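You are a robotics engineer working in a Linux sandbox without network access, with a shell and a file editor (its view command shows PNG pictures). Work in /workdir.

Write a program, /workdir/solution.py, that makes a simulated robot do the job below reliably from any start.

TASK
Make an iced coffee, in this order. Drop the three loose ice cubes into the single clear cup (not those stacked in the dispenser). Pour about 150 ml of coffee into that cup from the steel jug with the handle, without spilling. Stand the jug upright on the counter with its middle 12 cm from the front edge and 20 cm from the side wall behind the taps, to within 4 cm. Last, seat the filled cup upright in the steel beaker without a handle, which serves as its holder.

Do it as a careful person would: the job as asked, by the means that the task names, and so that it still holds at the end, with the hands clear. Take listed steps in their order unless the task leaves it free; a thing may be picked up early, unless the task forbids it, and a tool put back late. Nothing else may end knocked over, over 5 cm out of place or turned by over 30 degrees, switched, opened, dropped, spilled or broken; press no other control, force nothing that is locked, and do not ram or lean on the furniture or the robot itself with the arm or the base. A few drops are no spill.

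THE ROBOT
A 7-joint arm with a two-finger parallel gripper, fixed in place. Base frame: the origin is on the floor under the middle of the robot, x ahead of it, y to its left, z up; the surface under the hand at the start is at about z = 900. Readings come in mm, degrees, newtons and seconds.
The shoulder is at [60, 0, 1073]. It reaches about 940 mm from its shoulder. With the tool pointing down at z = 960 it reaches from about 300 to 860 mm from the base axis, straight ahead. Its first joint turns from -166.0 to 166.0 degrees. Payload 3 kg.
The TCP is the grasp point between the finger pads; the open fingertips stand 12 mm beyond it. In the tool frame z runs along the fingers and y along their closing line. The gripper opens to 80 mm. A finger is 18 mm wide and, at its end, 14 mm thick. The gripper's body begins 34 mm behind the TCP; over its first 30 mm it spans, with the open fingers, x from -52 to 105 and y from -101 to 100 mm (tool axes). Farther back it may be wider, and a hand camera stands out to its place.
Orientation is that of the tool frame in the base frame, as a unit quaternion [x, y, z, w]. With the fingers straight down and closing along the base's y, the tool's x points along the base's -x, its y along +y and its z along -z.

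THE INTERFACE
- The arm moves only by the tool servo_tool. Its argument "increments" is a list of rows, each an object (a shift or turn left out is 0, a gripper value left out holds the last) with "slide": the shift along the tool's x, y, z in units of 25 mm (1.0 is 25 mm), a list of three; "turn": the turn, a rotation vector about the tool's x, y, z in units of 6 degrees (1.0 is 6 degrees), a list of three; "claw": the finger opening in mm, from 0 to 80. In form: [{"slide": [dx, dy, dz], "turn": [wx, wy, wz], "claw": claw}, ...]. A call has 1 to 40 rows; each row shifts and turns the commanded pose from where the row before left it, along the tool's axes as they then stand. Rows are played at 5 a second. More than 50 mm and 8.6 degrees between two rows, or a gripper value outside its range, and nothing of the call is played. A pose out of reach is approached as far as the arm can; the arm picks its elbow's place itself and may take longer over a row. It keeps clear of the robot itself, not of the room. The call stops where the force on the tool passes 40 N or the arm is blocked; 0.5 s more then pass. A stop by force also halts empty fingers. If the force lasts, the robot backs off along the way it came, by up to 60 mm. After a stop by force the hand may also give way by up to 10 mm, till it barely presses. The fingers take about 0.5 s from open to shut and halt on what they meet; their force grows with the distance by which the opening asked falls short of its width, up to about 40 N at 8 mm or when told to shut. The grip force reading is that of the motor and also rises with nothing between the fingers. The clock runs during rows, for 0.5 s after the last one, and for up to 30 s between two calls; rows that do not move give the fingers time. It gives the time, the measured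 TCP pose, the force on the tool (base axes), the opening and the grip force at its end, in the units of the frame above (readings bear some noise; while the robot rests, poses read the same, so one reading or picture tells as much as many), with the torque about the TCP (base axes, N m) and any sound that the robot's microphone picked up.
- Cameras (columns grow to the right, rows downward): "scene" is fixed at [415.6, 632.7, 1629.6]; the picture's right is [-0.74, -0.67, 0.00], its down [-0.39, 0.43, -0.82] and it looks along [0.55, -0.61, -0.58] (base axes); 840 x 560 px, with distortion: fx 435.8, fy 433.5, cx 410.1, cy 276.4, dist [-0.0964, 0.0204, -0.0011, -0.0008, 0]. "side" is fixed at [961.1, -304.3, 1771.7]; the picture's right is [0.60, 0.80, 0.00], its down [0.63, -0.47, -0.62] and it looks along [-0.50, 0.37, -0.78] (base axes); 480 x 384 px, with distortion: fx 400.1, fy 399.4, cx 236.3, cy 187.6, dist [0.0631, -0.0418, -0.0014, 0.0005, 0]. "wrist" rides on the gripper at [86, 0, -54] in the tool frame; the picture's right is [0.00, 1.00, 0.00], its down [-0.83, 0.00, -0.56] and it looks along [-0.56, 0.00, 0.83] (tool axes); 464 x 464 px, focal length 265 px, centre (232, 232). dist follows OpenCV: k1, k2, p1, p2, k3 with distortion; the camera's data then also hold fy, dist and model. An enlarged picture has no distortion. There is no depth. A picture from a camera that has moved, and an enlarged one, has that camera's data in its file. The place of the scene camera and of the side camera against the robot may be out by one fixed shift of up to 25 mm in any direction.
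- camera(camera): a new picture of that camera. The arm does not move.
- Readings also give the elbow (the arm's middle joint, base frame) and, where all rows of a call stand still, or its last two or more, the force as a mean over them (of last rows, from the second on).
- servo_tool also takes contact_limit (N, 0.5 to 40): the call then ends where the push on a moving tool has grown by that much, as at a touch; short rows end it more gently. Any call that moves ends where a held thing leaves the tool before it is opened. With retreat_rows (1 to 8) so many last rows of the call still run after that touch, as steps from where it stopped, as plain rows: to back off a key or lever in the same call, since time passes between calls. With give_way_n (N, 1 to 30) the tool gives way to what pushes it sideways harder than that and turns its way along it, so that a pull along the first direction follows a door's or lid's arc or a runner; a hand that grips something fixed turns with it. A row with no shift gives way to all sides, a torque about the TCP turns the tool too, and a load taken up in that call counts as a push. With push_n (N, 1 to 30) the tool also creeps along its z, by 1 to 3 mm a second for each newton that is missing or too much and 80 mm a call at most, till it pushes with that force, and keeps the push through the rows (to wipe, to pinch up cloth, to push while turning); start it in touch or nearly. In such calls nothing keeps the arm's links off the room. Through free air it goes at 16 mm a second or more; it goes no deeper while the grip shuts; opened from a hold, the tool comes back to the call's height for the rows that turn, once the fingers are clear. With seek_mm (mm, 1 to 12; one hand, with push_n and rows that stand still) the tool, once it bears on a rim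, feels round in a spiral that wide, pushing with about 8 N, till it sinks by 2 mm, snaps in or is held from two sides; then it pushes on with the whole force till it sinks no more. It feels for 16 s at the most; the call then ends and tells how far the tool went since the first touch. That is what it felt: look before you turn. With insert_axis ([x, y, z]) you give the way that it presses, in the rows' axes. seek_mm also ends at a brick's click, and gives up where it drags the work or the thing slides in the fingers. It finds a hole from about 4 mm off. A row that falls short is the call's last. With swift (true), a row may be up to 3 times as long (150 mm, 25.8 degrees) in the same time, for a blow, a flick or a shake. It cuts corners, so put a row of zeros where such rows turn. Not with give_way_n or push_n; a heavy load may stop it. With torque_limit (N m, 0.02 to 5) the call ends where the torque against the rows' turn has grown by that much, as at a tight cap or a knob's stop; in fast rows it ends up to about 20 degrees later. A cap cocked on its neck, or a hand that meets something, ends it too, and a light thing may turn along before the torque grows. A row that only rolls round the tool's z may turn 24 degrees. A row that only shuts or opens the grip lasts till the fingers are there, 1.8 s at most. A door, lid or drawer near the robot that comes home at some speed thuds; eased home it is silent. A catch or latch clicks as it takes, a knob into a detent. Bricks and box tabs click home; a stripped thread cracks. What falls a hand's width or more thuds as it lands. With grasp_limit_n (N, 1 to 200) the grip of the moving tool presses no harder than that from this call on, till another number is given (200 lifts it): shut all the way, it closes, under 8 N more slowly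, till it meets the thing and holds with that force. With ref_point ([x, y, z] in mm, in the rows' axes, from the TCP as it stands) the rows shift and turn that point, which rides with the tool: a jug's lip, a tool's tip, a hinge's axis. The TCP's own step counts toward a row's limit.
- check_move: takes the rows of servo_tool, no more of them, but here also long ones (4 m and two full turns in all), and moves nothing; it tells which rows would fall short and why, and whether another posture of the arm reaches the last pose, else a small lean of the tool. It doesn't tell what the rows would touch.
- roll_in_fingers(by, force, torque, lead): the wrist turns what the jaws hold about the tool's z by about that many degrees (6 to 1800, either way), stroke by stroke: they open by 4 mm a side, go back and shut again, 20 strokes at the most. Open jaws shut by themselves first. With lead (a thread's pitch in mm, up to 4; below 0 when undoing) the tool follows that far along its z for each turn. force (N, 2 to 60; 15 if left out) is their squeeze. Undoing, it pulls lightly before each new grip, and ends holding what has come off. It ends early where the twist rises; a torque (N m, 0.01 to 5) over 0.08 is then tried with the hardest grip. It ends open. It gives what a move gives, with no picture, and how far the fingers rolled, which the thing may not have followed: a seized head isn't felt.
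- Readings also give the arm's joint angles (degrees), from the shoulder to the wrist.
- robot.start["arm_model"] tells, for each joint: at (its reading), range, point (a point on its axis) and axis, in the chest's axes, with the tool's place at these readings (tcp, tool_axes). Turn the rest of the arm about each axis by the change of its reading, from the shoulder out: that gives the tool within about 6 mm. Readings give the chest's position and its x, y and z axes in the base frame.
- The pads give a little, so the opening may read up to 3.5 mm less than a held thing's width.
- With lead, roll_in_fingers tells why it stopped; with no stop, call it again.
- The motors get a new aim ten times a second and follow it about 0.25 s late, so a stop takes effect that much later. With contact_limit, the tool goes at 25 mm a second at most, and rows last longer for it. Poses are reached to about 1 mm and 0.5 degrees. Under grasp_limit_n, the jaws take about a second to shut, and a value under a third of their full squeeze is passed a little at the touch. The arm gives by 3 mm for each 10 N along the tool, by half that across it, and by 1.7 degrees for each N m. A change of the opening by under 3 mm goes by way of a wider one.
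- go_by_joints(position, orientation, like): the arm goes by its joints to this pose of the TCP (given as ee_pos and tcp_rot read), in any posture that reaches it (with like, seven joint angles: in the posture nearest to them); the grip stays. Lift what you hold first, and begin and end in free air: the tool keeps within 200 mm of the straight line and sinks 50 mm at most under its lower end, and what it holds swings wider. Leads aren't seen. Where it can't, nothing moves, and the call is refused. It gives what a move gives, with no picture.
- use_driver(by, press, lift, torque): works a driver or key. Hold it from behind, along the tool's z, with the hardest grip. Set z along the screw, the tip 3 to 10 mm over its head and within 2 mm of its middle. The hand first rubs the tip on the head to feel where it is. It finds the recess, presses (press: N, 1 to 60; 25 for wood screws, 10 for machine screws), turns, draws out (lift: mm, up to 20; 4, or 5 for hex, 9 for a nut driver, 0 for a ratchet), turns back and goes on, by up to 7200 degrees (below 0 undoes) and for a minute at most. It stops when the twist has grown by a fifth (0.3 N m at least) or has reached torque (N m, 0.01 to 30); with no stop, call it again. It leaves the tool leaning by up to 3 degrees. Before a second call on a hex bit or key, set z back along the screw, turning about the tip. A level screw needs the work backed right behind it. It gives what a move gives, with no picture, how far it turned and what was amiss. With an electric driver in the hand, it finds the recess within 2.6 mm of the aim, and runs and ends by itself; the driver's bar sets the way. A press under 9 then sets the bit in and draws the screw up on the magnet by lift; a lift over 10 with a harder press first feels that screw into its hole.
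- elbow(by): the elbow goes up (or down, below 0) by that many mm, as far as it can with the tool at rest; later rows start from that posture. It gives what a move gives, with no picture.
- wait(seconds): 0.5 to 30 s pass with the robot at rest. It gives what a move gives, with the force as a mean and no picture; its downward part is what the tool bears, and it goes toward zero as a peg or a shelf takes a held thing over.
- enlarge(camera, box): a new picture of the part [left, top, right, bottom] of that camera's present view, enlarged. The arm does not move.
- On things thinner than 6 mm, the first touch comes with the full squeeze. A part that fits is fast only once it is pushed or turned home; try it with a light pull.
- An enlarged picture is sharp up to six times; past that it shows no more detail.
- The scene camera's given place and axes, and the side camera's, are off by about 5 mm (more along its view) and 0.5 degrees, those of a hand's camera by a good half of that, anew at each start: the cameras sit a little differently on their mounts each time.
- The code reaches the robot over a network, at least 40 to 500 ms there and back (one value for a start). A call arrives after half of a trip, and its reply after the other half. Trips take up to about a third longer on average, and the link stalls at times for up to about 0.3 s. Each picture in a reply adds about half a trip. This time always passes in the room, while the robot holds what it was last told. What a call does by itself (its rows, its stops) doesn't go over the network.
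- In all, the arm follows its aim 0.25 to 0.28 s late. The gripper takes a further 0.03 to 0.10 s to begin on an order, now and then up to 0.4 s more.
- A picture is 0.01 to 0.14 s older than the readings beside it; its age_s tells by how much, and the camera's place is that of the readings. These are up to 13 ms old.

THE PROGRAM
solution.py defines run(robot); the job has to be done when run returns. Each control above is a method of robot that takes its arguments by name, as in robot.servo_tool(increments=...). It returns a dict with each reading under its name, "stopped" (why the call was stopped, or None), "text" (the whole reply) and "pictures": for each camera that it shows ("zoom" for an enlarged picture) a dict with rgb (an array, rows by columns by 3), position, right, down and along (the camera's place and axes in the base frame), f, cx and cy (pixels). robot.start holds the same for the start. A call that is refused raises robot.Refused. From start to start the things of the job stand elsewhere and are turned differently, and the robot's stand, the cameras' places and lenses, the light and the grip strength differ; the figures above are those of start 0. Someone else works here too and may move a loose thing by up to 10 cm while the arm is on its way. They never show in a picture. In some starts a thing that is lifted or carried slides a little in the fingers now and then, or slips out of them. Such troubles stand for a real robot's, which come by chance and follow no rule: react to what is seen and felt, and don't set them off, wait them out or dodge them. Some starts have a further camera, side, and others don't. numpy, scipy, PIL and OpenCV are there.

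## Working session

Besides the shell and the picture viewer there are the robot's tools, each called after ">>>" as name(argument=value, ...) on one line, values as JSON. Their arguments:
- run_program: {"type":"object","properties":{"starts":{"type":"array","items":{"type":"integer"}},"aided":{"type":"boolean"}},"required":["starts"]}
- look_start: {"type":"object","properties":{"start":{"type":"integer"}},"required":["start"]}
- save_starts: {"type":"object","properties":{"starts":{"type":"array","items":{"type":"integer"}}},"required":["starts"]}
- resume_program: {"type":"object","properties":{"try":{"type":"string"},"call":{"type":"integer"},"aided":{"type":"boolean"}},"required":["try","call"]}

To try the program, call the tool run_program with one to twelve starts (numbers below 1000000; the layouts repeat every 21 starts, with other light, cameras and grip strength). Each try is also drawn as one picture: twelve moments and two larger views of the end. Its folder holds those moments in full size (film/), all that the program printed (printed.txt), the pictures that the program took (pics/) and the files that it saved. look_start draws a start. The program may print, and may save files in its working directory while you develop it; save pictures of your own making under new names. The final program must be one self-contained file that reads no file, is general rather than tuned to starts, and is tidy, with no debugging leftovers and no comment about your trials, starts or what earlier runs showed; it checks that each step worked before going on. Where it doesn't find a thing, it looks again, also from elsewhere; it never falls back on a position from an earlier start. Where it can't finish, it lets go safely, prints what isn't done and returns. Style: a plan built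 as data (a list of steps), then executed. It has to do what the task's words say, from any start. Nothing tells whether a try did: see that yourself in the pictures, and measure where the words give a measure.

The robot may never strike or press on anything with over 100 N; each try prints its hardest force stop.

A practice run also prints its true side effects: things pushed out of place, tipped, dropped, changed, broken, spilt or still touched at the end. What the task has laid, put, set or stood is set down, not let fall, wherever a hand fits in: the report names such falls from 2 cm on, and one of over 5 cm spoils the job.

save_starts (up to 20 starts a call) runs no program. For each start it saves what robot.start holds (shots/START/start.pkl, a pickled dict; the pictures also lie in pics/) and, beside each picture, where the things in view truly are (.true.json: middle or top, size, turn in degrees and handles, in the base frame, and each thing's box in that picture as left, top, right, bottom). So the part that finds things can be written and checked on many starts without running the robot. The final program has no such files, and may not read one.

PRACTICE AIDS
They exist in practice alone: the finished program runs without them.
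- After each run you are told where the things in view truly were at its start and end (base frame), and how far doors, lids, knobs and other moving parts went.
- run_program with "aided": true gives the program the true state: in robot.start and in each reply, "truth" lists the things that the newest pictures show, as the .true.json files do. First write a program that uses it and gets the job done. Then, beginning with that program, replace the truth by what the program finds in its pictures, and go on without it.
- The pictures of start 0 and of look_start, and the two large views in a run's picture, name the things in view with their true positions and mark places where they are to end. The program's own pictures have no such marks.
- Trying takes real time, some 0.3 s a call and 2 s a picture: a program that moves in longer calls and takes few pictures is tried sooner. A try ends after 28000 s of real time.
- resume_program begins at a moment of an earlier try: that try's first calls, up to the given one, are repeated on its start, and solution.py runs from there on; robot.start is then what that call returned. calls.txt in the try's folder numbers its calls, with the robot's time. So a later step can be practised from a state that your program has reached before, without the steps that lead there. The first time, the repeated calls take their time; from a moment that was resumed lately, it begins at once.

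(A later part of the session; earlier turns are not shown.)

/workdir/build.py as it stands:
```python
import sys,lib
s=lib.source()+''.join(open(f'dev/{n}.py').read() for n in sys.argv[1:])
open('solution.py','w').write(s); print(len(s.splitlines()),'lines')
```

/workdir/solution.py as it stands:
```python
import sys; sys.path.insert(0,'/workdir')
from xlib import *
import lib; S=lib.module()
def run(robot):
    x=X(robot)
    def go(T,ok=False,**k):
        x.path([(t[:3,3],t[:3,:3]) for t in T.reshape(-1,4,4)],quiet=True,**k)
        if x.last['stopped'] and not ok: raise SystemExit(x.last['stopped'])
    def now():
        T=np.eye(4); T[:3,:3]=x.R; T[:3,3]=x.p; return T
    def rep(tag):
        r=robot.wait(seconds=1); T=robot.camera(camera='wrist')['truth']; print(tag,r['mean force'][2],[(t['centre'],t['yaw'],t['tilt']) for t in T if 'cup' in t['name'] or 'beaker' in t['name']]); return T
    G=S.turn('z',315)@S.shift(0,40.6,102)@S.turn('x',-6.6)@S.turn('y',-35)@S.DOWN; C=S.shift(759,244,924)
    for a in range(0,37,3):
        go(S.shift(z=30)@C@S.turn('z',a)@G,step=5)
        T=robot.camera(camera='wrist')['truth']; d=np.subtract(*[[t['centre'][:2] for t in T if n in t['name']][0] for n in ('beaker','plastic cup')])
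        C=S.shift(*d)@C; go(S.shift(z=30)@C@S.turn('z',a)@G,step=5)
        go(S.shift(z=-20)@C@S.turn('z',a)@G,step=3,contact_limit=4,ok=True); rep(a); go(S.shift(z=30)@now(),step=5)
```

```bash
cd /workdir; python3 build.py truth_eyes log
```

```text
1148 lines
```

>>> run_program(starts=[0,1,9,12], aided=true)

```text
start 0: the program crashed; ended at 4 s after 2 calls; force stops 0; side effects: none; picture: runs/017_start0/film.png
truly, at the start (base frame, mm): ice cube middle [441.0, -262.0, 909.0], turned 87.0 degrees; plastic cup middle [589.0, 3.0, 959.0], turned 107.0 degrees; ice cube middle [469.0, -312.0, 909.0], turned 47.0 degrees; ice cube middle [427.0, -156.0, 909.0], turned -98.0 degrees; steel milk jug middle [378.0, -7.0, 955.0], turned 142.0 degrees; right counter corner top [410.0, -130.0, 900.0], turned -90.0 degrees; steel beaker middle [757.0, 245.0, 944.0], turned 81.0 degrees
truly, at the end (base frame, mm): ice cube middle [441.0, -262.0, 909.0], turned 87.0 degrees; plastic cup middle [589.0, 3.0, 959.0], turned 107.0 degrees; ice cube middle [469.0, -312.0, 909.0], turned 47.0 degrees; ice cube middle [427.0, -156.0, 909.0], turned -98.0 degrees; steel milk jug middle [378.0, -7.0, 955.0], turned 142.0 degrees; right counter corner top [410.0, -130.0, 900.0], turned -90.0 degrees; steel beaker middle [757.0, 245.0, 944.0], turned 81.0 degrees; right pick-up tray middle [427.0, 226.0, 916.0], slid to 0.0 (shut 0.0, open 135.0)
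truly, parts that move: right pick-up tray slides from 0 (shut) to 135 (open) mm: 0 at the start, 0 to 0 on the way, 0 at the end
cpu 0 pictures 0
Traceback (most recent call last):
  File "solution.py", line 1145, in run
    try: _run(r)
         ~~~~^^^
  File "solution.py", line 1075, in run
    if not carry_out(job, step):
           ~~~~~~~~~^^^^^^^^^^^
  File "solution.py", line 1064, in carry_out
    step.action(job, *step.arguments)
    ~~~~~~~~~~~^^^^^^^^^^^^^^^^^^^^^^
  File "solution.py", line 782, in survey
    self.survey_views.append(self.look_at(place(world.standing(*spot)), 400, 110, self.survey_views))
                             ~~~~~~~~~~~~^^^^^^^^^^^^^^^^^^^^^^^^^^^^^^^^^^^^^^^^^^^^^^^^^^^^^^^^^^^
  File "solution.py", line 774, in look_at
    return self.picture()
           ~~~~~~~~~~~~^^
  File "solution.py", line 1131, in picture
    held=self.hold and self.hold.thing.kind,grip=self.hold and self.hold.grip,things=[(t.kind,t.pose) for t in self.world.things],counter=self.world.counter,time=r['time'],torque=r['torque']))
                                                                                                                                                                  ~^^^^^^^^
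KeyError: 'time'

start 1: the program crashed; ended at 3 s after 2 calls; force stops 0; side effects: none; picture: runs/017_start1/film.png
truly, at the start (base frame, mm): ice cube middle [450.0, -243.0, 909.0], turned 180.0 degrees; plastic cup middle [852.0, 19.0, 959.0], turned 178.0 degrees; ice cube middle [465.0, -133.0, 909.0], turned -121.0 degrees; ice cube middle [498.0, -249.0, 909.0], turned -115.0 degrees; steel milk jug middle [426.0, 53.0, 955.0], turned -77.0 degrees; right counter corner top [460.0, -80.0, 900.0], turned -90.0 degrees; steel beaker middle [758.0, 141.0, 944.0], turned -137.0 degrees; right pick-up tray middle [477.0, 276.0, 916.0], slid to 0.0 (shut 0.0, open 135.0)
truly, at the end (base frame, mm): ice cube middle [450.0, -243.0, 909.0], turned 180.0 degrees; plastic cup middle [852.0, 19.0, 959.0], turned 178.0 degrees; ice cube middle [465.0, -133.0, 909.0], turned -121.0 degrees; ice cube middle [498.0, -249.0, 909.0], turned -115.0 degrees; steel milk jug middle [426.0, 53.0, 955.0], turned -77.0 degrees; right counter corner top [460.0, -80.0, 900.0], turned -90.0 degrees; steel beaker middle [758.0, 141.0, 944.0], turned -137.0 degrees; right pick-up tray middle [477.0, 276.0, 916.0], slid to 0.0 (shut 0.0, open 135.0)
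truly, parts that move: right pick-up tray slides from 0 (shut) to 135 (open) mm: 0 at the start, 0 to 0 on the way, 0 at the end
cpu 0 pictures 0
Traceback (most recent call last):
  File "solution.py", line 1145, in run
    try: _run(r)
         ~~~~^^^
  File "solution.py", line 1075, in run
    if not carry_out(job, step):
           ~~~~~~~~~^^^^^^^^^^^
  File "solution.py", line 1064, in carry_out
    step.action(job, *step.arguments)
    ~~~~~~~~~~~^^^^^^^^^^^^^^^^^^^^^^
  File "solution.py", line 782, in survey
    self.survey_views.append(self.look_at(place(world.standing(*spot)), 400, 110, self.survey_views))
                             ~~~~~~~~~~~~^^^^^^^^^^^^^^^^^^^^^^^^^^^^^^^^^^^^^^^^^^^^^^^^^^^^^^^^^^^
  File "solution.py", line 774, in look_at
    return self.picture()
           ~~~~~~~~~~~~^^
  File "solution.py", line 1131, in picture
    held=self.hold and self.hold.thing.kind,grip=self.hold and self.hold.grip,things=[(t.kind,t.pose) for t in self.world.things],counter=self.world.counter,time=r['time'],torque=r['torque']))
                                                                                                                                                                  ~^^^^^^^^
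KeyError: 'time'

start 9: the program crashed; ended at 3 s after 2 calls; force stops 0; side effects: none; picture: runs/017_start9/film.png
truly, at the start (base frame, mm): ice cube middle [198.0, -338.0, 909.0], turned 27.0 degrees; plastic cup middle [682.0, -377.0, 959.0], turned 116.0 degrees; ice cube middle [163.0, -518.0, 909.0], turned 124.0 degrees; ice cube middle [282.0, -404.0, 909.0], turned -80.0 degrees; steel milk jug middle [360.0, -220.0, 955.0], turned 119.0 degrees; right counter corner top [198.0, -382.0, 900.0], turned -135.0 degrees; steel beaker middle [564.0, -513.0, 944.0], turned -42.0 degrees
truly, at the end (base frame, mm): ice cube middle [198.0, -338.0, 909.0], turned 27.0 degrees; plastic cup middle [682.0, -377.0, 959.0], turned 116.0 degrees; ice cube middle [163.0, -518.0, 909.0], turned 124.0 degrees; ice cube middle [282.0, -404.0, 909.0], turned -80.0 degrees; steel milk jug middle [360.0, -220.0, 955.0], turned 119.0 degrees; right counter corner top [198.0, -382.0, 900.0], turned -135.0 degrees; steel beaker middle [564.0, -513.0, 944.0], turned -42.0 degrees; right pick-up tray middle [462.0, -142.0, 916.0], slid to 0.0 (shut 0.0, open 135.0)
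truly, parts that move: right pick-up tray slides from 0 (shut) to 135 (open) mm: 0 at the start, 0 to 0 on the way, 0 at the end
cpu 0 pictures 0
Traceback (most recent call last):
  File "solution.py", line 1145, in run
    try: _run(r)
         ~~~~^^^
  File "solution.py", line 1075, in run
    if not carry_out(job, step):
           ~~~~~~~~~^^^^^^^^^^^
  File "solution.py", line 1064, in carry_out
    step.action(job, *step.arguments)
    ~~~~~~~~~~~^^^^^^^^^^^^^^^^^^^^^^
  File "solution.py", line 782, in survey
    self.survey_views.append(self.look_at(place(world.standing(*spot)), 400, 110, self.survey_views))
                             ~~~~~~~~~~~~^^^^^^^^^^^^^^^^^^^^^^^^^^^^^^^^^^^^^^^^^^^^^^^^^^^^^^^^^^^
  File "solution.py", line 774, in look_at
    return self.picture()
           ~~~~~~~~~~~~^^
  File "solution.py", line 1131, in picture
    held=self.hold and self.hold.thing.kind,grip=self.hold and self.hold.grip,things=[(t.kind,t.pose) for t in self.world.things],counter=self.world.counter,time=r['time'],torque=r['torque']))
                                                                                                                                                                  ~^^^^^^^^
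KeyError: 'time'

start 12: the program crashed; ended at 3 s after 2 calls; force stops 0; side effects: none; picture: runs/017_start12/film.png
truly, at the start (base frame, mm): ice cube middle [466.0, 86.0, 909.0], turned 164.0 degrees; plastic cup middle [520.0, 595.0, 959.0], turned -80.0 degrees; ice cube middle [390.0, 273.0, 909.0], turned 159.0 degrees; ice cube middle [326.0, 234.0, 909.0], turned 56.0 degrees; steel milk jug middle [192.0, 382.0, 955.0], turned -180.0 degrees; right counter corner top [382.0, 269.0, 900.0], turned -45.0 degrees; steel beaker middle [315.0, 687.0, 944.0], turned -44.0 degrees
truly, at the end (base frame, mm): ice cube middle [466.0, 86.0, 909.0], turned 164.0 degrees; plastic cup middle [520.0, 595.0, 959.0], turned -80.0 degrees; ice cube middle [390.0, 273.0, 909.0], turned 159.0 degrees; ice cube middle [326.0, 234.0, 909.0], turned 56.0 degrees; steel milk jug middle [192.0, 382.0, 955.0], turned -180.0 degrees; right counter corner top [382.0, 269.0, 900.0], turned -45.0 degrees; steel beaker middle [315.0, 687.0, 944.0], turned -44.0 degrees; right pick-up tray middle [142.0, 532.0, 916.0], slid to 0.0 (shut 0.0, open 135.0)
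truly, parts that move: right pick-up tray slides from 0 (shut) to 135 (open) mm: 0 at the start, 0 to 0 on the way, 0 at the end
cpu 0 pictures 0
Traceback (most recent call last):
  File "solution.py", line 1145, in run
    try: _run(r)
         ~~~~^^^
  File "solution.py", line 1075, in run
    if not carry_out(job, step):
           ~~~~~~~~~^^^^^^^^^^^
  File "solution.py", line 1064, in carry_out
    step.action(job, *step.arguments)
    ~~~~~~~~~~~^^^^^^^^^^^^^^^^^^^^^^
  File "solution.py", line 782, in survey
    self.survey_views.append(self.look_at(place(world.standing(*spot)), 400, 110, self.survey_views))
                             ~~~~~~~~~~~~^^^^^^^^^^^^^^^^^^^^^^^^^^^^^^^^^^^^^^^^^^^^^^^^^^^^^^^^^^^
  File "solution.py", line 774, in look_at
    return self.picture()
           ~~~~~~~~~~~~^^
  File "solution.py", line 1131, in picture
    held=self.hold and self.hold.thing.kind,grip=self.hold and self.hold.grip,things=[(t.kind,t.pose) for t in self.world.things],counter=self.world.counter,time=r['time'],torque=r['torque']))
                                                                                                                                                                  ~^^^^^^^^
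KeyError: 'time'
```

```bash
cd /workdir; ls; wc -l src/*.py dev/*.py; cat dev/log.py; cat dev/truth_eyes.py; cat build.py
```

```text
__pycache__
build.py
dev
fake.py
geo.py
kin0.py
lay.py
lib.py
log.pkl
mont.py
nulllog.pkl
pics
runs
shots
solution.py
src
start0
t1.py
t10.py
t11.py
t12.py
t2.py
t3.py
t4.py
t5.py
t6.py
t7.py
t8.py
t9.py
tab.py
v
xlib.py
  117 src/a_geometry.py
  104 src/b_arm.py
  137 src/c_world.py
   62 src/d_view.py
  178 src/f_motion.py
  127 src/g_ways.py
  354 src/h_job.py
   40 dev/log.py
   29 dev/truth_eyes.py
 1148 total

# ======== dev only: logging
import pickle,time,sys
NAMES={'ice cube':'cube','plastic cup':'cup','steel milk jug':'jug','steel beaker':'beaker'}
STATE=globals().setdefault('STATE',{}); LOG=[]; MOVES=[]
class Tap:
    def __init__(s,r): s.r=r; s.start=r.start; s.Refused=r.Refused; s.last=r.start; s.n=0
    def __getattr__(s,k):
        def f(**kw):
            s.last=getattr(s.r,k)(**kw); s.n+=1
            if s.last.get('stopped') and 'as much as was asked' not in s.last['stopped']: print('   STOP call',s.n,s.last['stopped'][:110])
            if s.last.get('heard'): MOVES.append(('heard',s.n,s.last['heard']))
            if k=='wait': MOVES.append(('wait',s.n,kw['seconds'],s.last['mean force'],s.last['torque'],s.last['opening']))
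            return s.last
        return f
_picture=Job.picture
def picture(self,*a,**k):
    v=_picture(self,*a,**k); r=self.robot.last; v.truth=[t for t in r.get('truth',[]) if t['name'] in NAMES]
    fr=sys._getframe(1); who=[]
    while fr and len(who)<4: who.append(fr.f_code.co_name); fr=fr.f_back
    if v.rgb is not None:
        LOG.append(dict(n=self.robot.n,who=who,png=cv2.imencode('.png',v.rgb)[1],pose=v.pose@inverse(self.mount),mount=self.mount,focus=v.focus,centre=v.centre,free=np.packbits(v.free),truth=v.truth,tool=self.driver.pose,opening=self.driver.opening,
          held=self.hold and self.hold.thing.kind,grip=self.hold and self.hold.grip,things=[(t.kind,t.pose) for t in self.world.things],counter=self.world.counter,time=r['time'],torque=r['torque']))
    return v
Job.picture=picture
_play=Driver.play
def play(self,keys,pace,**o):
    K=np.concatenate([self.pose[None],np.reshape(keys,(-1,4,4))]); P=np.concatenate(list(eased_chunks(K,pace))); Q,ok=self.arm.follow(self.joints,P[None]); q0=self.joints
    s=_play(self,keys,pace,**o); d=np.abs(Q[0,-1]-self.joints).max()
    MOVES.append(('move',self.robot.n,q0,Q[0],self.joints,gap_between(self.pose,K[-1]),s,self.opening))
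    if not s and (d>10 or not ok[0]): print('   joints off call',self.robot.n,ok[0],Q[0,-1].round(),self.joints.round())
    return s
Driver.play=play
_run=run
def run(robot):
    r=Tap(robot); STATE['robot']=r; t=time.process_time()
    try: _run(r)
    finally:
        print('cpu',round(time.process_time()-t),'pictures',len(LOG))
        if LOG: pickle.dump(dict(log=LOG,moves=MOVES,start={k:v for k,v in robot.start.items() if k!='pictures'}),open('log.pkl','wb'))

# ======== dev only: perception by truth
import pickle,sys,time
NAMES={'ice cube':'cube','plastic cup':'cup','steel milk jug':'jug','steel beaker':'beaker'}
def true_pose(t):
    k=NAMES[t['name']]; c=t['centre']; z=t.get('foot_top_z',[900])[0]
    if k=='jug': return shift(c[0],c[1],z)@turn('z',t['yaw']+180)@shift(19)
    return shift(c[0],c[1],z)@turn('z',t['yaw'])
def true_counter(T):
    c=[t for t in T if t['name']=='right counter corner'][0]
    return shift(*c['top'])@turn('z',c['yaw']+90)@shift(-160,-310)
STATE={}
def guess_counter(views): return true_counter(STATE['robot'].start['truth'])
def fit_counter(views,pose): return pose
def search(views,world,kind,without=None):
    out=[]
    for v in views[::-1]:
        for t in v.truth:
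            if NAMES.get(t['name'])==kind and t['foot_top_z'][0]<903 and (kind=='cube' or t['tilt']<10):
                p=true_pose(t)
                if all(length(place(p)-place(q))>12 for q in out+[o.pose for o in world.things if o is not without and o.kind==kind]): out.append(p)
    return out
def fit_thing(view,world,thing):
    for t in view.truth:
        if NAMES.get(t['name'])==thing.kind:
            p=true_pose(t)
            if length(place(p)-place(thing.pose))<15:
                p[2,3]=thing.pose[2,3]; return p
    print('   not confirmed',thing.kind,place(thing.pose).round(),[t['centre'] for t in view.truth if NAMES.get(t['name'])==thing.kind])
import sys,lib
s=lib.source()+''.join(open(f'dev/{n}.py').read() for n in sys.argv[1:])
open('solution.py','w').write(s); print(len(s.splitlines()),'lines')
```

```bash
cd /workdir; cat src/a_geometry.py src/b_arm.py src/c_world.py src/d_view.py
```

```text
"""Make an iced coffee: ice into the cup, coffee onto it, the jug to its place, the cup into its holder.

Lengths are in mm and angles in degrees. A pose is a 4 x 4 matrix; most functions take stacks of them.
The counter's frame has its origin on the worktop where the front edge meets the side wall, x toward
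the back, y along the front edge and z up.
"""
import itertools
from dataclasses import dataclass, field

import cv2
import numpy as np
from scipy import ndimage
from scipy.optimize import least_squares, minimize
from scipy.sparse.csgraph import dijkstra
from scipy.spatial.distance import cdist
from scipy.spatial.transform import Rotation


class Trouble(Exception):
    """A step cannot be finished as it was begun."""


class NoWay(Trouble):
    """The arm has no room for what was asked."""


# ---------------------------------------------------------------- poses

def shift(x=0.0, y=0.0, z=0.0):
    x, y, z = np.broadcast_arrays(x, y, z)
    pose = np.tile(np.eye(4), x.shape + (1, 1))
    pose[..., :3, 3] = np.stack([x, y, z], -1)
    return pose


def at(point):
    return shift(*np.moveaxis(np.asarray(point, float), -1, 0))


def turn(axis, angle):
    angle = np.radians(angle)
    i, j = {"x": (1, 2), "y": (2, 0), "z": (0, 1)}[axis]
    pose = np.tile(np.eye(4), np.shape(angle) + (1, 1))
    pose[..., i, i] = pose[..., j, j] = np.cos(angle)
    pose[..., j, i] = np.sin(angle)
    pose[..., i, j] = -np.sin(angle)
    return pose


def inverse(pose):
    return np.linalg.inv(pose)


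def place(pose):
    return pose[..., :3, 3]


def apply(pose, points):
    """The points (..., n, 3), given in the pose's frame, in the frame above it."""
    return np.asarray(points) @ np.swapaxes(pose[..., :3, :3], -1, -2) + pose[..., None, :3, 3]


def length(vector):
    return np.linalg.norm(vector, axis=-1)


def heading(pose):
    return np.degrees(np.arctan2(pose[..., 1, 0], pose[..., 0, 0]))


def tilt(pose):
    return np.degrees(np.arccos(np.clip(pose[..., 2, 2], -1, 1)))


def wrap(angle, period=360):
    return (angle + period / 2) % period - period / 2


def turn_between(a, b):
    """The rotation vector (radians, outer axes) that turns pose a into pose b."""
    change = b[..., :3, :3] @ np.swapaxes(a[..., :3, :3], -1, -2)
    return Rotation.from_matrix(change.reshape(-1, 3, 3)).as_rotvec().reshape(change.shape[:-1])


def turned(vector):
    vector = np.asarray(vector, float)
    pose = np.tile(np.eye(4), vector.shape[:-1] + (1, 1))
    pose[..., :3, :3] = Rotation.from_rotvec(vector.reshape(-1, 3)).as_matrix().reshape(vector.shape + (3,))
    return pose


def gap_between(a, b):
    """How far two poses are apart, in mm and in degrees."""
    return length(place(a) - place(b)), np.degrees(length(turn_between(a, b)))


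def line(a, b, count):
    """Poses on the straight way from a to b, without a; the new axis comes before the matrices."""
    a, b = np.broadcast_arrays(a, b)
    share = np.arange(1, count + 1)[:, None] / count
    poses = turned(turn_between(a, b)[..., None, :] * share) @ a[..., None, :, :]
    poses[..., :3, 3] = place(a)[..., None, :] + (place(b) - place(a))[..., None, :] * share
    return poses


def grid(*values):
    """All combinations of the values, one flat array for each argument."""
    return np.array(list(itertools.product(*values)), float).T


def ring(radius, height, count):
    angle = np.arange(count) * 2 * np.pi / count
    return np.stack([radius * np.cos(angle), radius * np.sin(angle), np.full(count, float(height))], -1)


DOWN = turn("y", 180)


# ---------------------------------------------------------------- the arm

# Each joint: link length, twist and offset (modified Denavit-Hartenberg), its angle at reading 0, its sense.
JOINTS = [(0, 0, 0, 0, 1), (0, -90, 0, 0, 1), (0, 90, 316, 0, 1), (82.5, 90, 0, 0, -1),
          (-82.5, -90, 384, 0, 1), (0, 90, 0, 180, -1), (88, 90, 0, 45, 1)]
FLANGE_TO_TOOL = shift(z=207) @ turn("z", 135)
STRAIGHT_ELBOW = 31

# Balls (x, y, z, radius) that cover the links, by joint number, and the hand, in the tool's frame.
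LINK_BALLS = {
    2: [(0, 0, -160, 62), (0, 0, -110, 62), (0, 0, -60, 58), (20, 10, -15, 58), (82, 20, 0, 58), (82, 60, 0, 56)],
    3: [(0, 0, 20, 58), (0, 0, 60, 56), (-82, 60, 0, 58), (-82, 100, 0, 60)],
    4: [(0, 0, -230, 60), (0, 35, -185, 54), (0, 75, -140, 40), (0, 85, -100, 38), (0, 88, -62, 40),
        (0, 50, 0, 58), (0, 82, 0, 56)],
    5: [(0, 0, 8, 56), (45, 12, 0, 52), (88, 38, 0, 52), (88, -5, 0, 49), (88, -40, 0, 47)],
    6: [(0, 0, 78, 48)],
}
HAND_BALLS = np.array(
    [(0, y, -53, 20) for y in np.linspace(-85, 85, 13)] + [(0, y, -79, 28) for y in np.linspace(-77, 77, 8)]
    + [(0, s * y, -116, r) for s in (-1, 1) for y, r in ((58, 30), (84, 22))]
    + [(-40, y, z, 17) for y in (-8, 8) for z in (-56, -80)]
    + [(97, 0, -70, 27), (72, 0, -82, 12), (50, 0, -92, 13)])
FINGER_TIP = 12
CAMERA_IN_TOOL = shift(86, 0, -54) @ turn("y", -34.26) @ turn("z", 90)


def finger_balls(opening):
    return np.array([(0, s * (opening / 2 + y), z, r) for s in (-1, 1)
                     for y, z, r in ((7, 3, 9), (7, -8, 10), (16, -24, 12))])


class Arm:
    """Kinematics for stacks of joint angles."""

    def __init__(self, start):
        model = start["arm_model"]
        self.shoulder = np.add(start["chest position"], model["point"][0])
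        self.low, self.high = np.array(model["range"], float).T
        self.low[3] = STRAIGHT_ELBOW
        self.links = [turn("x", twist) @ shift(reach, 0, offset) for reach, twist, offset, _, _ in JOINTS]
        self.links[0] = at(self.shoulder)
        self.zero, self.sense = np.array(JOINTS)[:, 3:].T

    def frames(self, joints):
        """The poses of the seven links and of the tool."""
        turns = turn("z", self.zero + self.sense * joints)
        frames = [np.eye(4)]
        for k, link in enumerate(self.links):
            frames.append(frames[-1] @ link @ turns[..., k, :, :])
        return frames[1:] + [frames[-1] @ FLANGE_TO_TOOL]

    def tool(self, joints):
        return self.frames(joints)[-1]

    def solve(self, joints, goal, rounds=3):
        """Move the joints by as little as it takes to reach the goal; tell where that worked."""
        for count in range(rounds + 1):
            *links, tool = self.frames(joints)
            error = np.concatenate([(place(goal) - place(tool)) / 400, turn_between(tool, goal)], -1)
            if count == rounds:
                return joints, length(error) < 0.004
            axes = np.stack([link[..., :3, 2] for link in links], -2) * self.sense[:, None]
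            levers = place(tool)[..., None, :] - np.stack([place(link) for link in links], -2)
            jacobian = np.concatenate([np.cross(axes, levers) / 400, axes], -1)
            square = np.swapaxes(jacobian, -1, -2) @ jacobian + 2e-4 * np.eye(6)
            step = np.degrees(jacobian @ np.linalg.solve(square, error[..., None]))[..., 0]
            step /= np.maximum(1, np.abs(step).max(-1, keepdims=True) / 25)
            joints = np.clip(joints + step, self.low, self.high)

    def postures(self, goals, swings=(-50, -25, 0, 25, 50)):
        """Postures for each goal, with the elbow swung to several sides: (index of the goal, joints)."""
        index, swing = grid(range(len(goals)), swings)
        index = index.astype(int)
        goals = goals[index]
        away = place(goals) - 200 * goals[:, :3, 2] - self.shoulder
        joints = np.tile([0.0, -15, 0, 115, 0, 75, 0], (len(goals), 1))
        joints[:, 0] = np.degrees(np.arctan2(away[:, 1], away[:, 0])) + swing
        joints[:, 2] = -swing
        roll = heading(inverse(self.tool(joints)) @ goals)
        middle = (self.low[6] + self.high[6]) / 2
        joints[:, 6] = np.clip(middle + wrap(roll - middle), self.low[6] + 10, self.high[6] - 10)
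        joints, reached = self.solve(joints, goals, 14)
        return index[reached], joints[reached]

    def follow(self, joints, paths):
        """The joints along each path (n, steps, 4, 4), and which paths the arm can follow smoothly."""
        joints = np.broadcast_to(joints, (len(paths), 7))
        trail = np.repeat(joints[:, None], paths.shape[1] + 1, 1)
        alive = np.arange(len(paths))
        for k in range(paths.shape[1]):
            if len(alive):
                moved, reached = self.solve(trail[alive, k], paths[alive, k])
                smooth = np.abs(moved - trail[alive, k]).max(-1) < 30
                trail[alive, k + 1] = moved
                alive = alive[reached & smooth]
        return trail[:, 1:], np.isin(np.arange(len(paths)), alive)

    def strain(self, joints):
        """0 for an easy posture, about 1 for each joint at its end."""
        room = np.minimum(joints - self.low, self.high - joints)
        easy = np.array([25, 20, 25, 18, 25, 15, 25])
        return (np.clip(1 - room / easy, 0, 1) ** 2).sum(-1) + (joints[..., 2] / 150) ** 2


# ---------------------------------------------------------------- the workplace

COUNTER_HEIGHT = 900
TALLEST = 120

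# The fixed furniture in the counter's frame. Boxes: x, y and z ranges.
BOXES = [
    ((0, 1400), (-50, 0), (0, 1100)),           # side wall
    ((-440, -80), (-300, -140), (-900, 640)),   # order kiosk
    ((-400, -260), (-140, -40), (20, 100)),     # its shelf
    ((42, 56), (572, 1190), (0, 204)),          # frame of the pick-up hatches
    ((42, 74), (592, 1170), (0, 174)),          # its door guides
    ((70, 304), (606, 1136), (0, 19)),          # pick-up trays
    ((88, 192), (614, 1128), (0, 46)),          # their dishes
    ((-100, 1400), (-50, 2200), (1000, 1200)),  # roof
]
MACHINE = shift(685, 385) @ turn("z", -20)
MACHINE_BOXES = [((0, 550), (-222, 222), (0, 90)), ((125, 550), (-222, 222), (0, 300)),
                 ((34, 550), (-230, 230), (283, 560))]
TAPS = [((274, 208), (316, 329)), ((334, 195), (334, 329)), ((394, 208), (351, 329))]  # foot, mouth
TAP_STEM, TAP_MOUTH, TAP_TUBE, TAP_FOOT = 270, 252, 7, 25
DRAIN, DRAIN_RADIUS = (333, 332), 57
# The robot's own column and the mast on its stand, in the base frame: middle, radius, top.
STAND = [((60, 0), 85, 1130), ((-160, 175), 35, 1700)]

# The loose things, in a frame at the middle of their foot. The jug's x points to its spout.
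CUBE_SIDE, CUBE_HEIGHT = 20.5, 19
CUP_HEIGHT, CUP_RIM, CUP_WALL, CUP_FOOT, CUP_TAPER = 118, 44.3, 42.2, 28.5, 6.6
BEAKER_HEIGHT, BEAKER_RADIUS, BEAKER_BORE, BEAKER_SEAT = 88, 43.5, 37, 26
JUG_HEIGHT, JUG_RIM, JUG_FOOT, JUG_TAPER, JUG_LIP, JUG_MIDDLE = 110, 34, 43, -4.7, 42.5, -19
# Upright cylinders (x, radius, bottom, top) that cover them as they stand ...
CYLINDERS = {
    "cube": [(0, 14, 0, 20)],
    "cup": [(0, 36, 0, 60), (0, 41, 60, 105), (0, 45, 105, 119)],
    "beaker": [(0, 44, 0, 89)],
    "jug": [(0, 43, 0, 60), (0, 38, 60, 111), (28, 15, 90, 111), (-50, 12, 30, 100), (-70, 12, 42, 92)],
}
# ... and balls that cover them as they are carried.
LOAD_BALLS = {
    "cube": np.array([(0, 0, 10, 12)]),
    "cup": np.array([(*p, r) for a, z, r in ((17, 12, 13), (20, 38, 15), (23, 68, 15), (31, 104, 14))
                     for p in ring(a, z, 8)]),
    "jug": np.array([(*p, r) for a, z, r in ((31, 11, 13), (27, 36, 15), (22, 66, 16), (23, 98, 13))
                     for p in ring(a, z, 10)]
                    + [(35, 0, 103, 9), (-52, 0, 91, 10), (-68, 0, 82, 11), (-72, 0, 62, 11), (-58, 0, 44, 11)]),
}


@dataclass(eq=False)
class Thing:
    kind: str
    pose: np.ndarray


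def outside(*excess):
    """The signed distance to a solid, from the amounts by which a point passes its bounds."""
    return np.sqrt(sum(np.maximum(e, 0) ** 2 for e in excess)) + np.minimum(np.maximum.reduce(excess), 0)


def box_distance(coordinates, ranges):
    return outside(*[np.abs(c - (a + b) / 2) - (b - a) / 2 for c, (a, b) in zip(coordinates, ranges)])


def cylinder_distance(coordinates, middle, radius, bottom, top):
    x, y, z = coordinates
    across = np.sqrt((x - float(middle[0])) ** 2 + (y - float(middle[1])) ** 2)
    return outside(across - radius, np.abs(z - (bottom + top) / 2) - (top - bottom) / 2)


def tap_distance(coordinates, foot, mouth):
    x, y, z = coordinates
    arch = float(length(np.subtract(mouth, foot))) / 2
    ex, ey = (mouth[0] - foot[0]) / arch / 2, (mouth[1] - foot[1]) / arch / 2
    along = (x - foot[0]) * ex + (y - foot[1]) * ey - arch
    aside = (x - foot[0]) * ey - (y - foot[1]) * ex
    above = np.sqrt(along ** 2 + (z - TAP_STEM) ** 2) - arch
    below = np.minimum(np.abs(along + arch), np.sqrt((along - arch) ** 2 + np.maximum(TAP_MOUTH - z, 0) ** 2))
    tube = np.sqrt(np.where(z > TAP_STEM, above, below) ** 2 + aside ** 2) - TAP_TUBE
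    return np.minimum.reduce([tube, cylinder_distance(coordinates, foot, TAP_FOOT, 0, 10),
                              cylinder_distance(coordinates, foot, 13, 0, 28)])


def coordinates_in(pose, points):
    return np.ascontiguousarray(apply(inverse(pose), points.reshape(-1, 3)).T, np.float32)


@dataclass
class World:
    """Where the counter and the loose things are, in the base frame."""
    counter: np.ndarray
    things: list = field(default_factory=list)
    unseen: float = 0.0  # up to this height there may be things whose place isn't known

    def one(self, kind):
        return next((thing for thing in self.things if thing.kind == kind), None)

    def standing(self, x, y, angle=0.0):
        """The pose of something that stands at this place of the counter."""
        return self.counter @ shift(x, y) @ turn("z", angle)

    def on_counter(self, points):
        return apply(inverse(self.counter), np.reshape(points, (-1, 3))).reshape(np.shape(points))

    def distance(self, points, without=(), worktop=True):
        """How far the points are from the furniture and from the loose things, but for those named."""
        here, machine = coordinates_in(self.counter, points), coordinates_in(self.counter @ MACHINE, points)
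        parts = [box_distance(here, box) for box in BOXES] + [box_distance(machine, box) for box in MACHINE_BOXES]
        parts += [tap_distance(here, *tap) for tap in TAPS]
        if worktop:
            parts.append(outside(-here[0], here[2] - self.unseen))
        for thing in self.things:
            if thing not in without:
                for x, *size in CYLINDERS[thing.kind]:
                    parts.append(cylinder_distance(here, self.on_counter(place(thing.pose @ shift(x))), *size))
        return np.minimum.reduce(parts).reshape(points.shape[:-1])

    def clearance(self, poses, balls, without=(), worktop=True):
        """The least room round balls that ride with the poses."""
        flat = poses.reshape(-1, 4, 4)
        room = [(self.distance(apply(flat[k:k + 600], balls[:, :3]), without, worktop) - balls[:, 3]).min(-1)
                for k in range(0, len(flat), 600)]
        return np.concatenate(room + [[]]).reshape(poses.shape[:-2])

    def arm_clearance(self, arm, joints):
        """The least room round the links, and between the moving parts and the robot's stand."""
        frames = arm.frames(joints)
        room = np.full(joints.shape[:-1], np.inf)
        for k, balls in [*LINK_BALLS.items(), (7, HAND_BALLS)]:
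            balls = np.array(balls, float)
            if k < 7:
                room = np.minimum(room, self.clearance(frames[k], balls))
            points = np.moveaxis(apply(frames[k], balls[:, :3]), -1, 0)
            for middle, radius, top in STAND[k < 5:]:
                room = np.minimum(room, (cylinder_distance(points, middle, radius, 0, top) - balls[:, 3]).min(-1))
        return room



# ---------------------------------------------------------------- pictures

WRIST_SIZE, WRIST_FOCUS = 464, 265.4
PALM_ROW = 420


@dataclass
class View:
    """A camera's pose (x right, y down, z ahead), its lens, its picture and the pixels that are free of the hand."""
    pose: np.ndarray
    focus: tuple = (WRIST_FOCUS, WRIST_FOCUS)
    centre: tuple = (WRIST_SIZE / 2, WRIST_SIZE / 2)
    distortion: tuple = (0, 0, 0, 0, 0)
    rgb: np.ndarray = None
    free: np.ndarray = None

    @classmethod
    def of(cls, picture):
        pose = np.eye(4)
        pose[:3] = np.transpose([picture[key] for key in ("right", "down", "along", "position")])
        return cls(pose, (picture["f"], picture.get("fy", picture["f"])), (picture["cx"], picture["cy"]),
                   tuple(picture.get("dist", cls.distortion)), picture["rgb"],
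                   np.ones(picture["rgb"].shape[:2], bool))

    def project(self, points):
        """The columns and rows at which the points show; far outside the picture for those behind it."""
        x, y, z = coordinates_in(self.pose, points)
        ahead = z > 0.7 * np.hypot(x, y)
        z = np.where(ahead, z, np.inf)
        x, y = x / z, y / z
        if any(self.distortion):
            k1, k2, p1, p2, k3 = self.distortion
            square = x * x + y * y
            gain = 1 + square * (k1 + square * (k2 + square * k3))
            x, y = (x * gain + 2 * p1 * x * y + p2 * (square + 2 * x * x),
                    y * gain + 2 * p2 * x * y + p1 * (square + 2 * y * y))
        return [np.where(ahead, value * focus + centre, -1e4).astype(np.float32).reshape(points.shape[:-1])
                for value, focus, centre in zip((x, y), self.focus, self.centre)]

    def shows(self, points):
        return sample(self.free.astype(np.float32), *self.project(points)) > 0.9


def sample(image, columns, rows):
    """The image's values between its pixels, and zero outside it."""
    count, width = columns.size, 1024
    maps = [np.pad(part.ravel(), (0, -count % width + width)).reshape(-1, width) for part in (columns, rows)]
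    values = cv2.remap(image, *maps, cv2.INTER_LINEAR)
    return values.reshape(-1, *image.shape[2:])[:count].reshape(columns.shape + image.shape[2:])


def free_pixels(balls):
    """The part of the hand camera's picture that neither the palm nor the balls (in the tool's frame) hide."""
    columns, rows = np.meshgrid(*[(np.arange(0, WRIST_SIZE, 4) - WRIST_SIZE / 2 + 1.5) / WRIST_FOCUS] * 2)
    rays = np.stack([columns, rows, np.ones_like(rows)], -1)
    middles = apply(inverse(CAMERA_IN_TOOL), balls[:, :3])
    along = np.maximum(rays / length(rays)[..., None] @ middles.T, 0)
    free = (length(middles) ** 2 - along ** 2 > balls[:, 3] ** 2).all(-1).repeat(4, 0).repeat(4, 1)
    free[PALM_ROW:] = False
    return free
```

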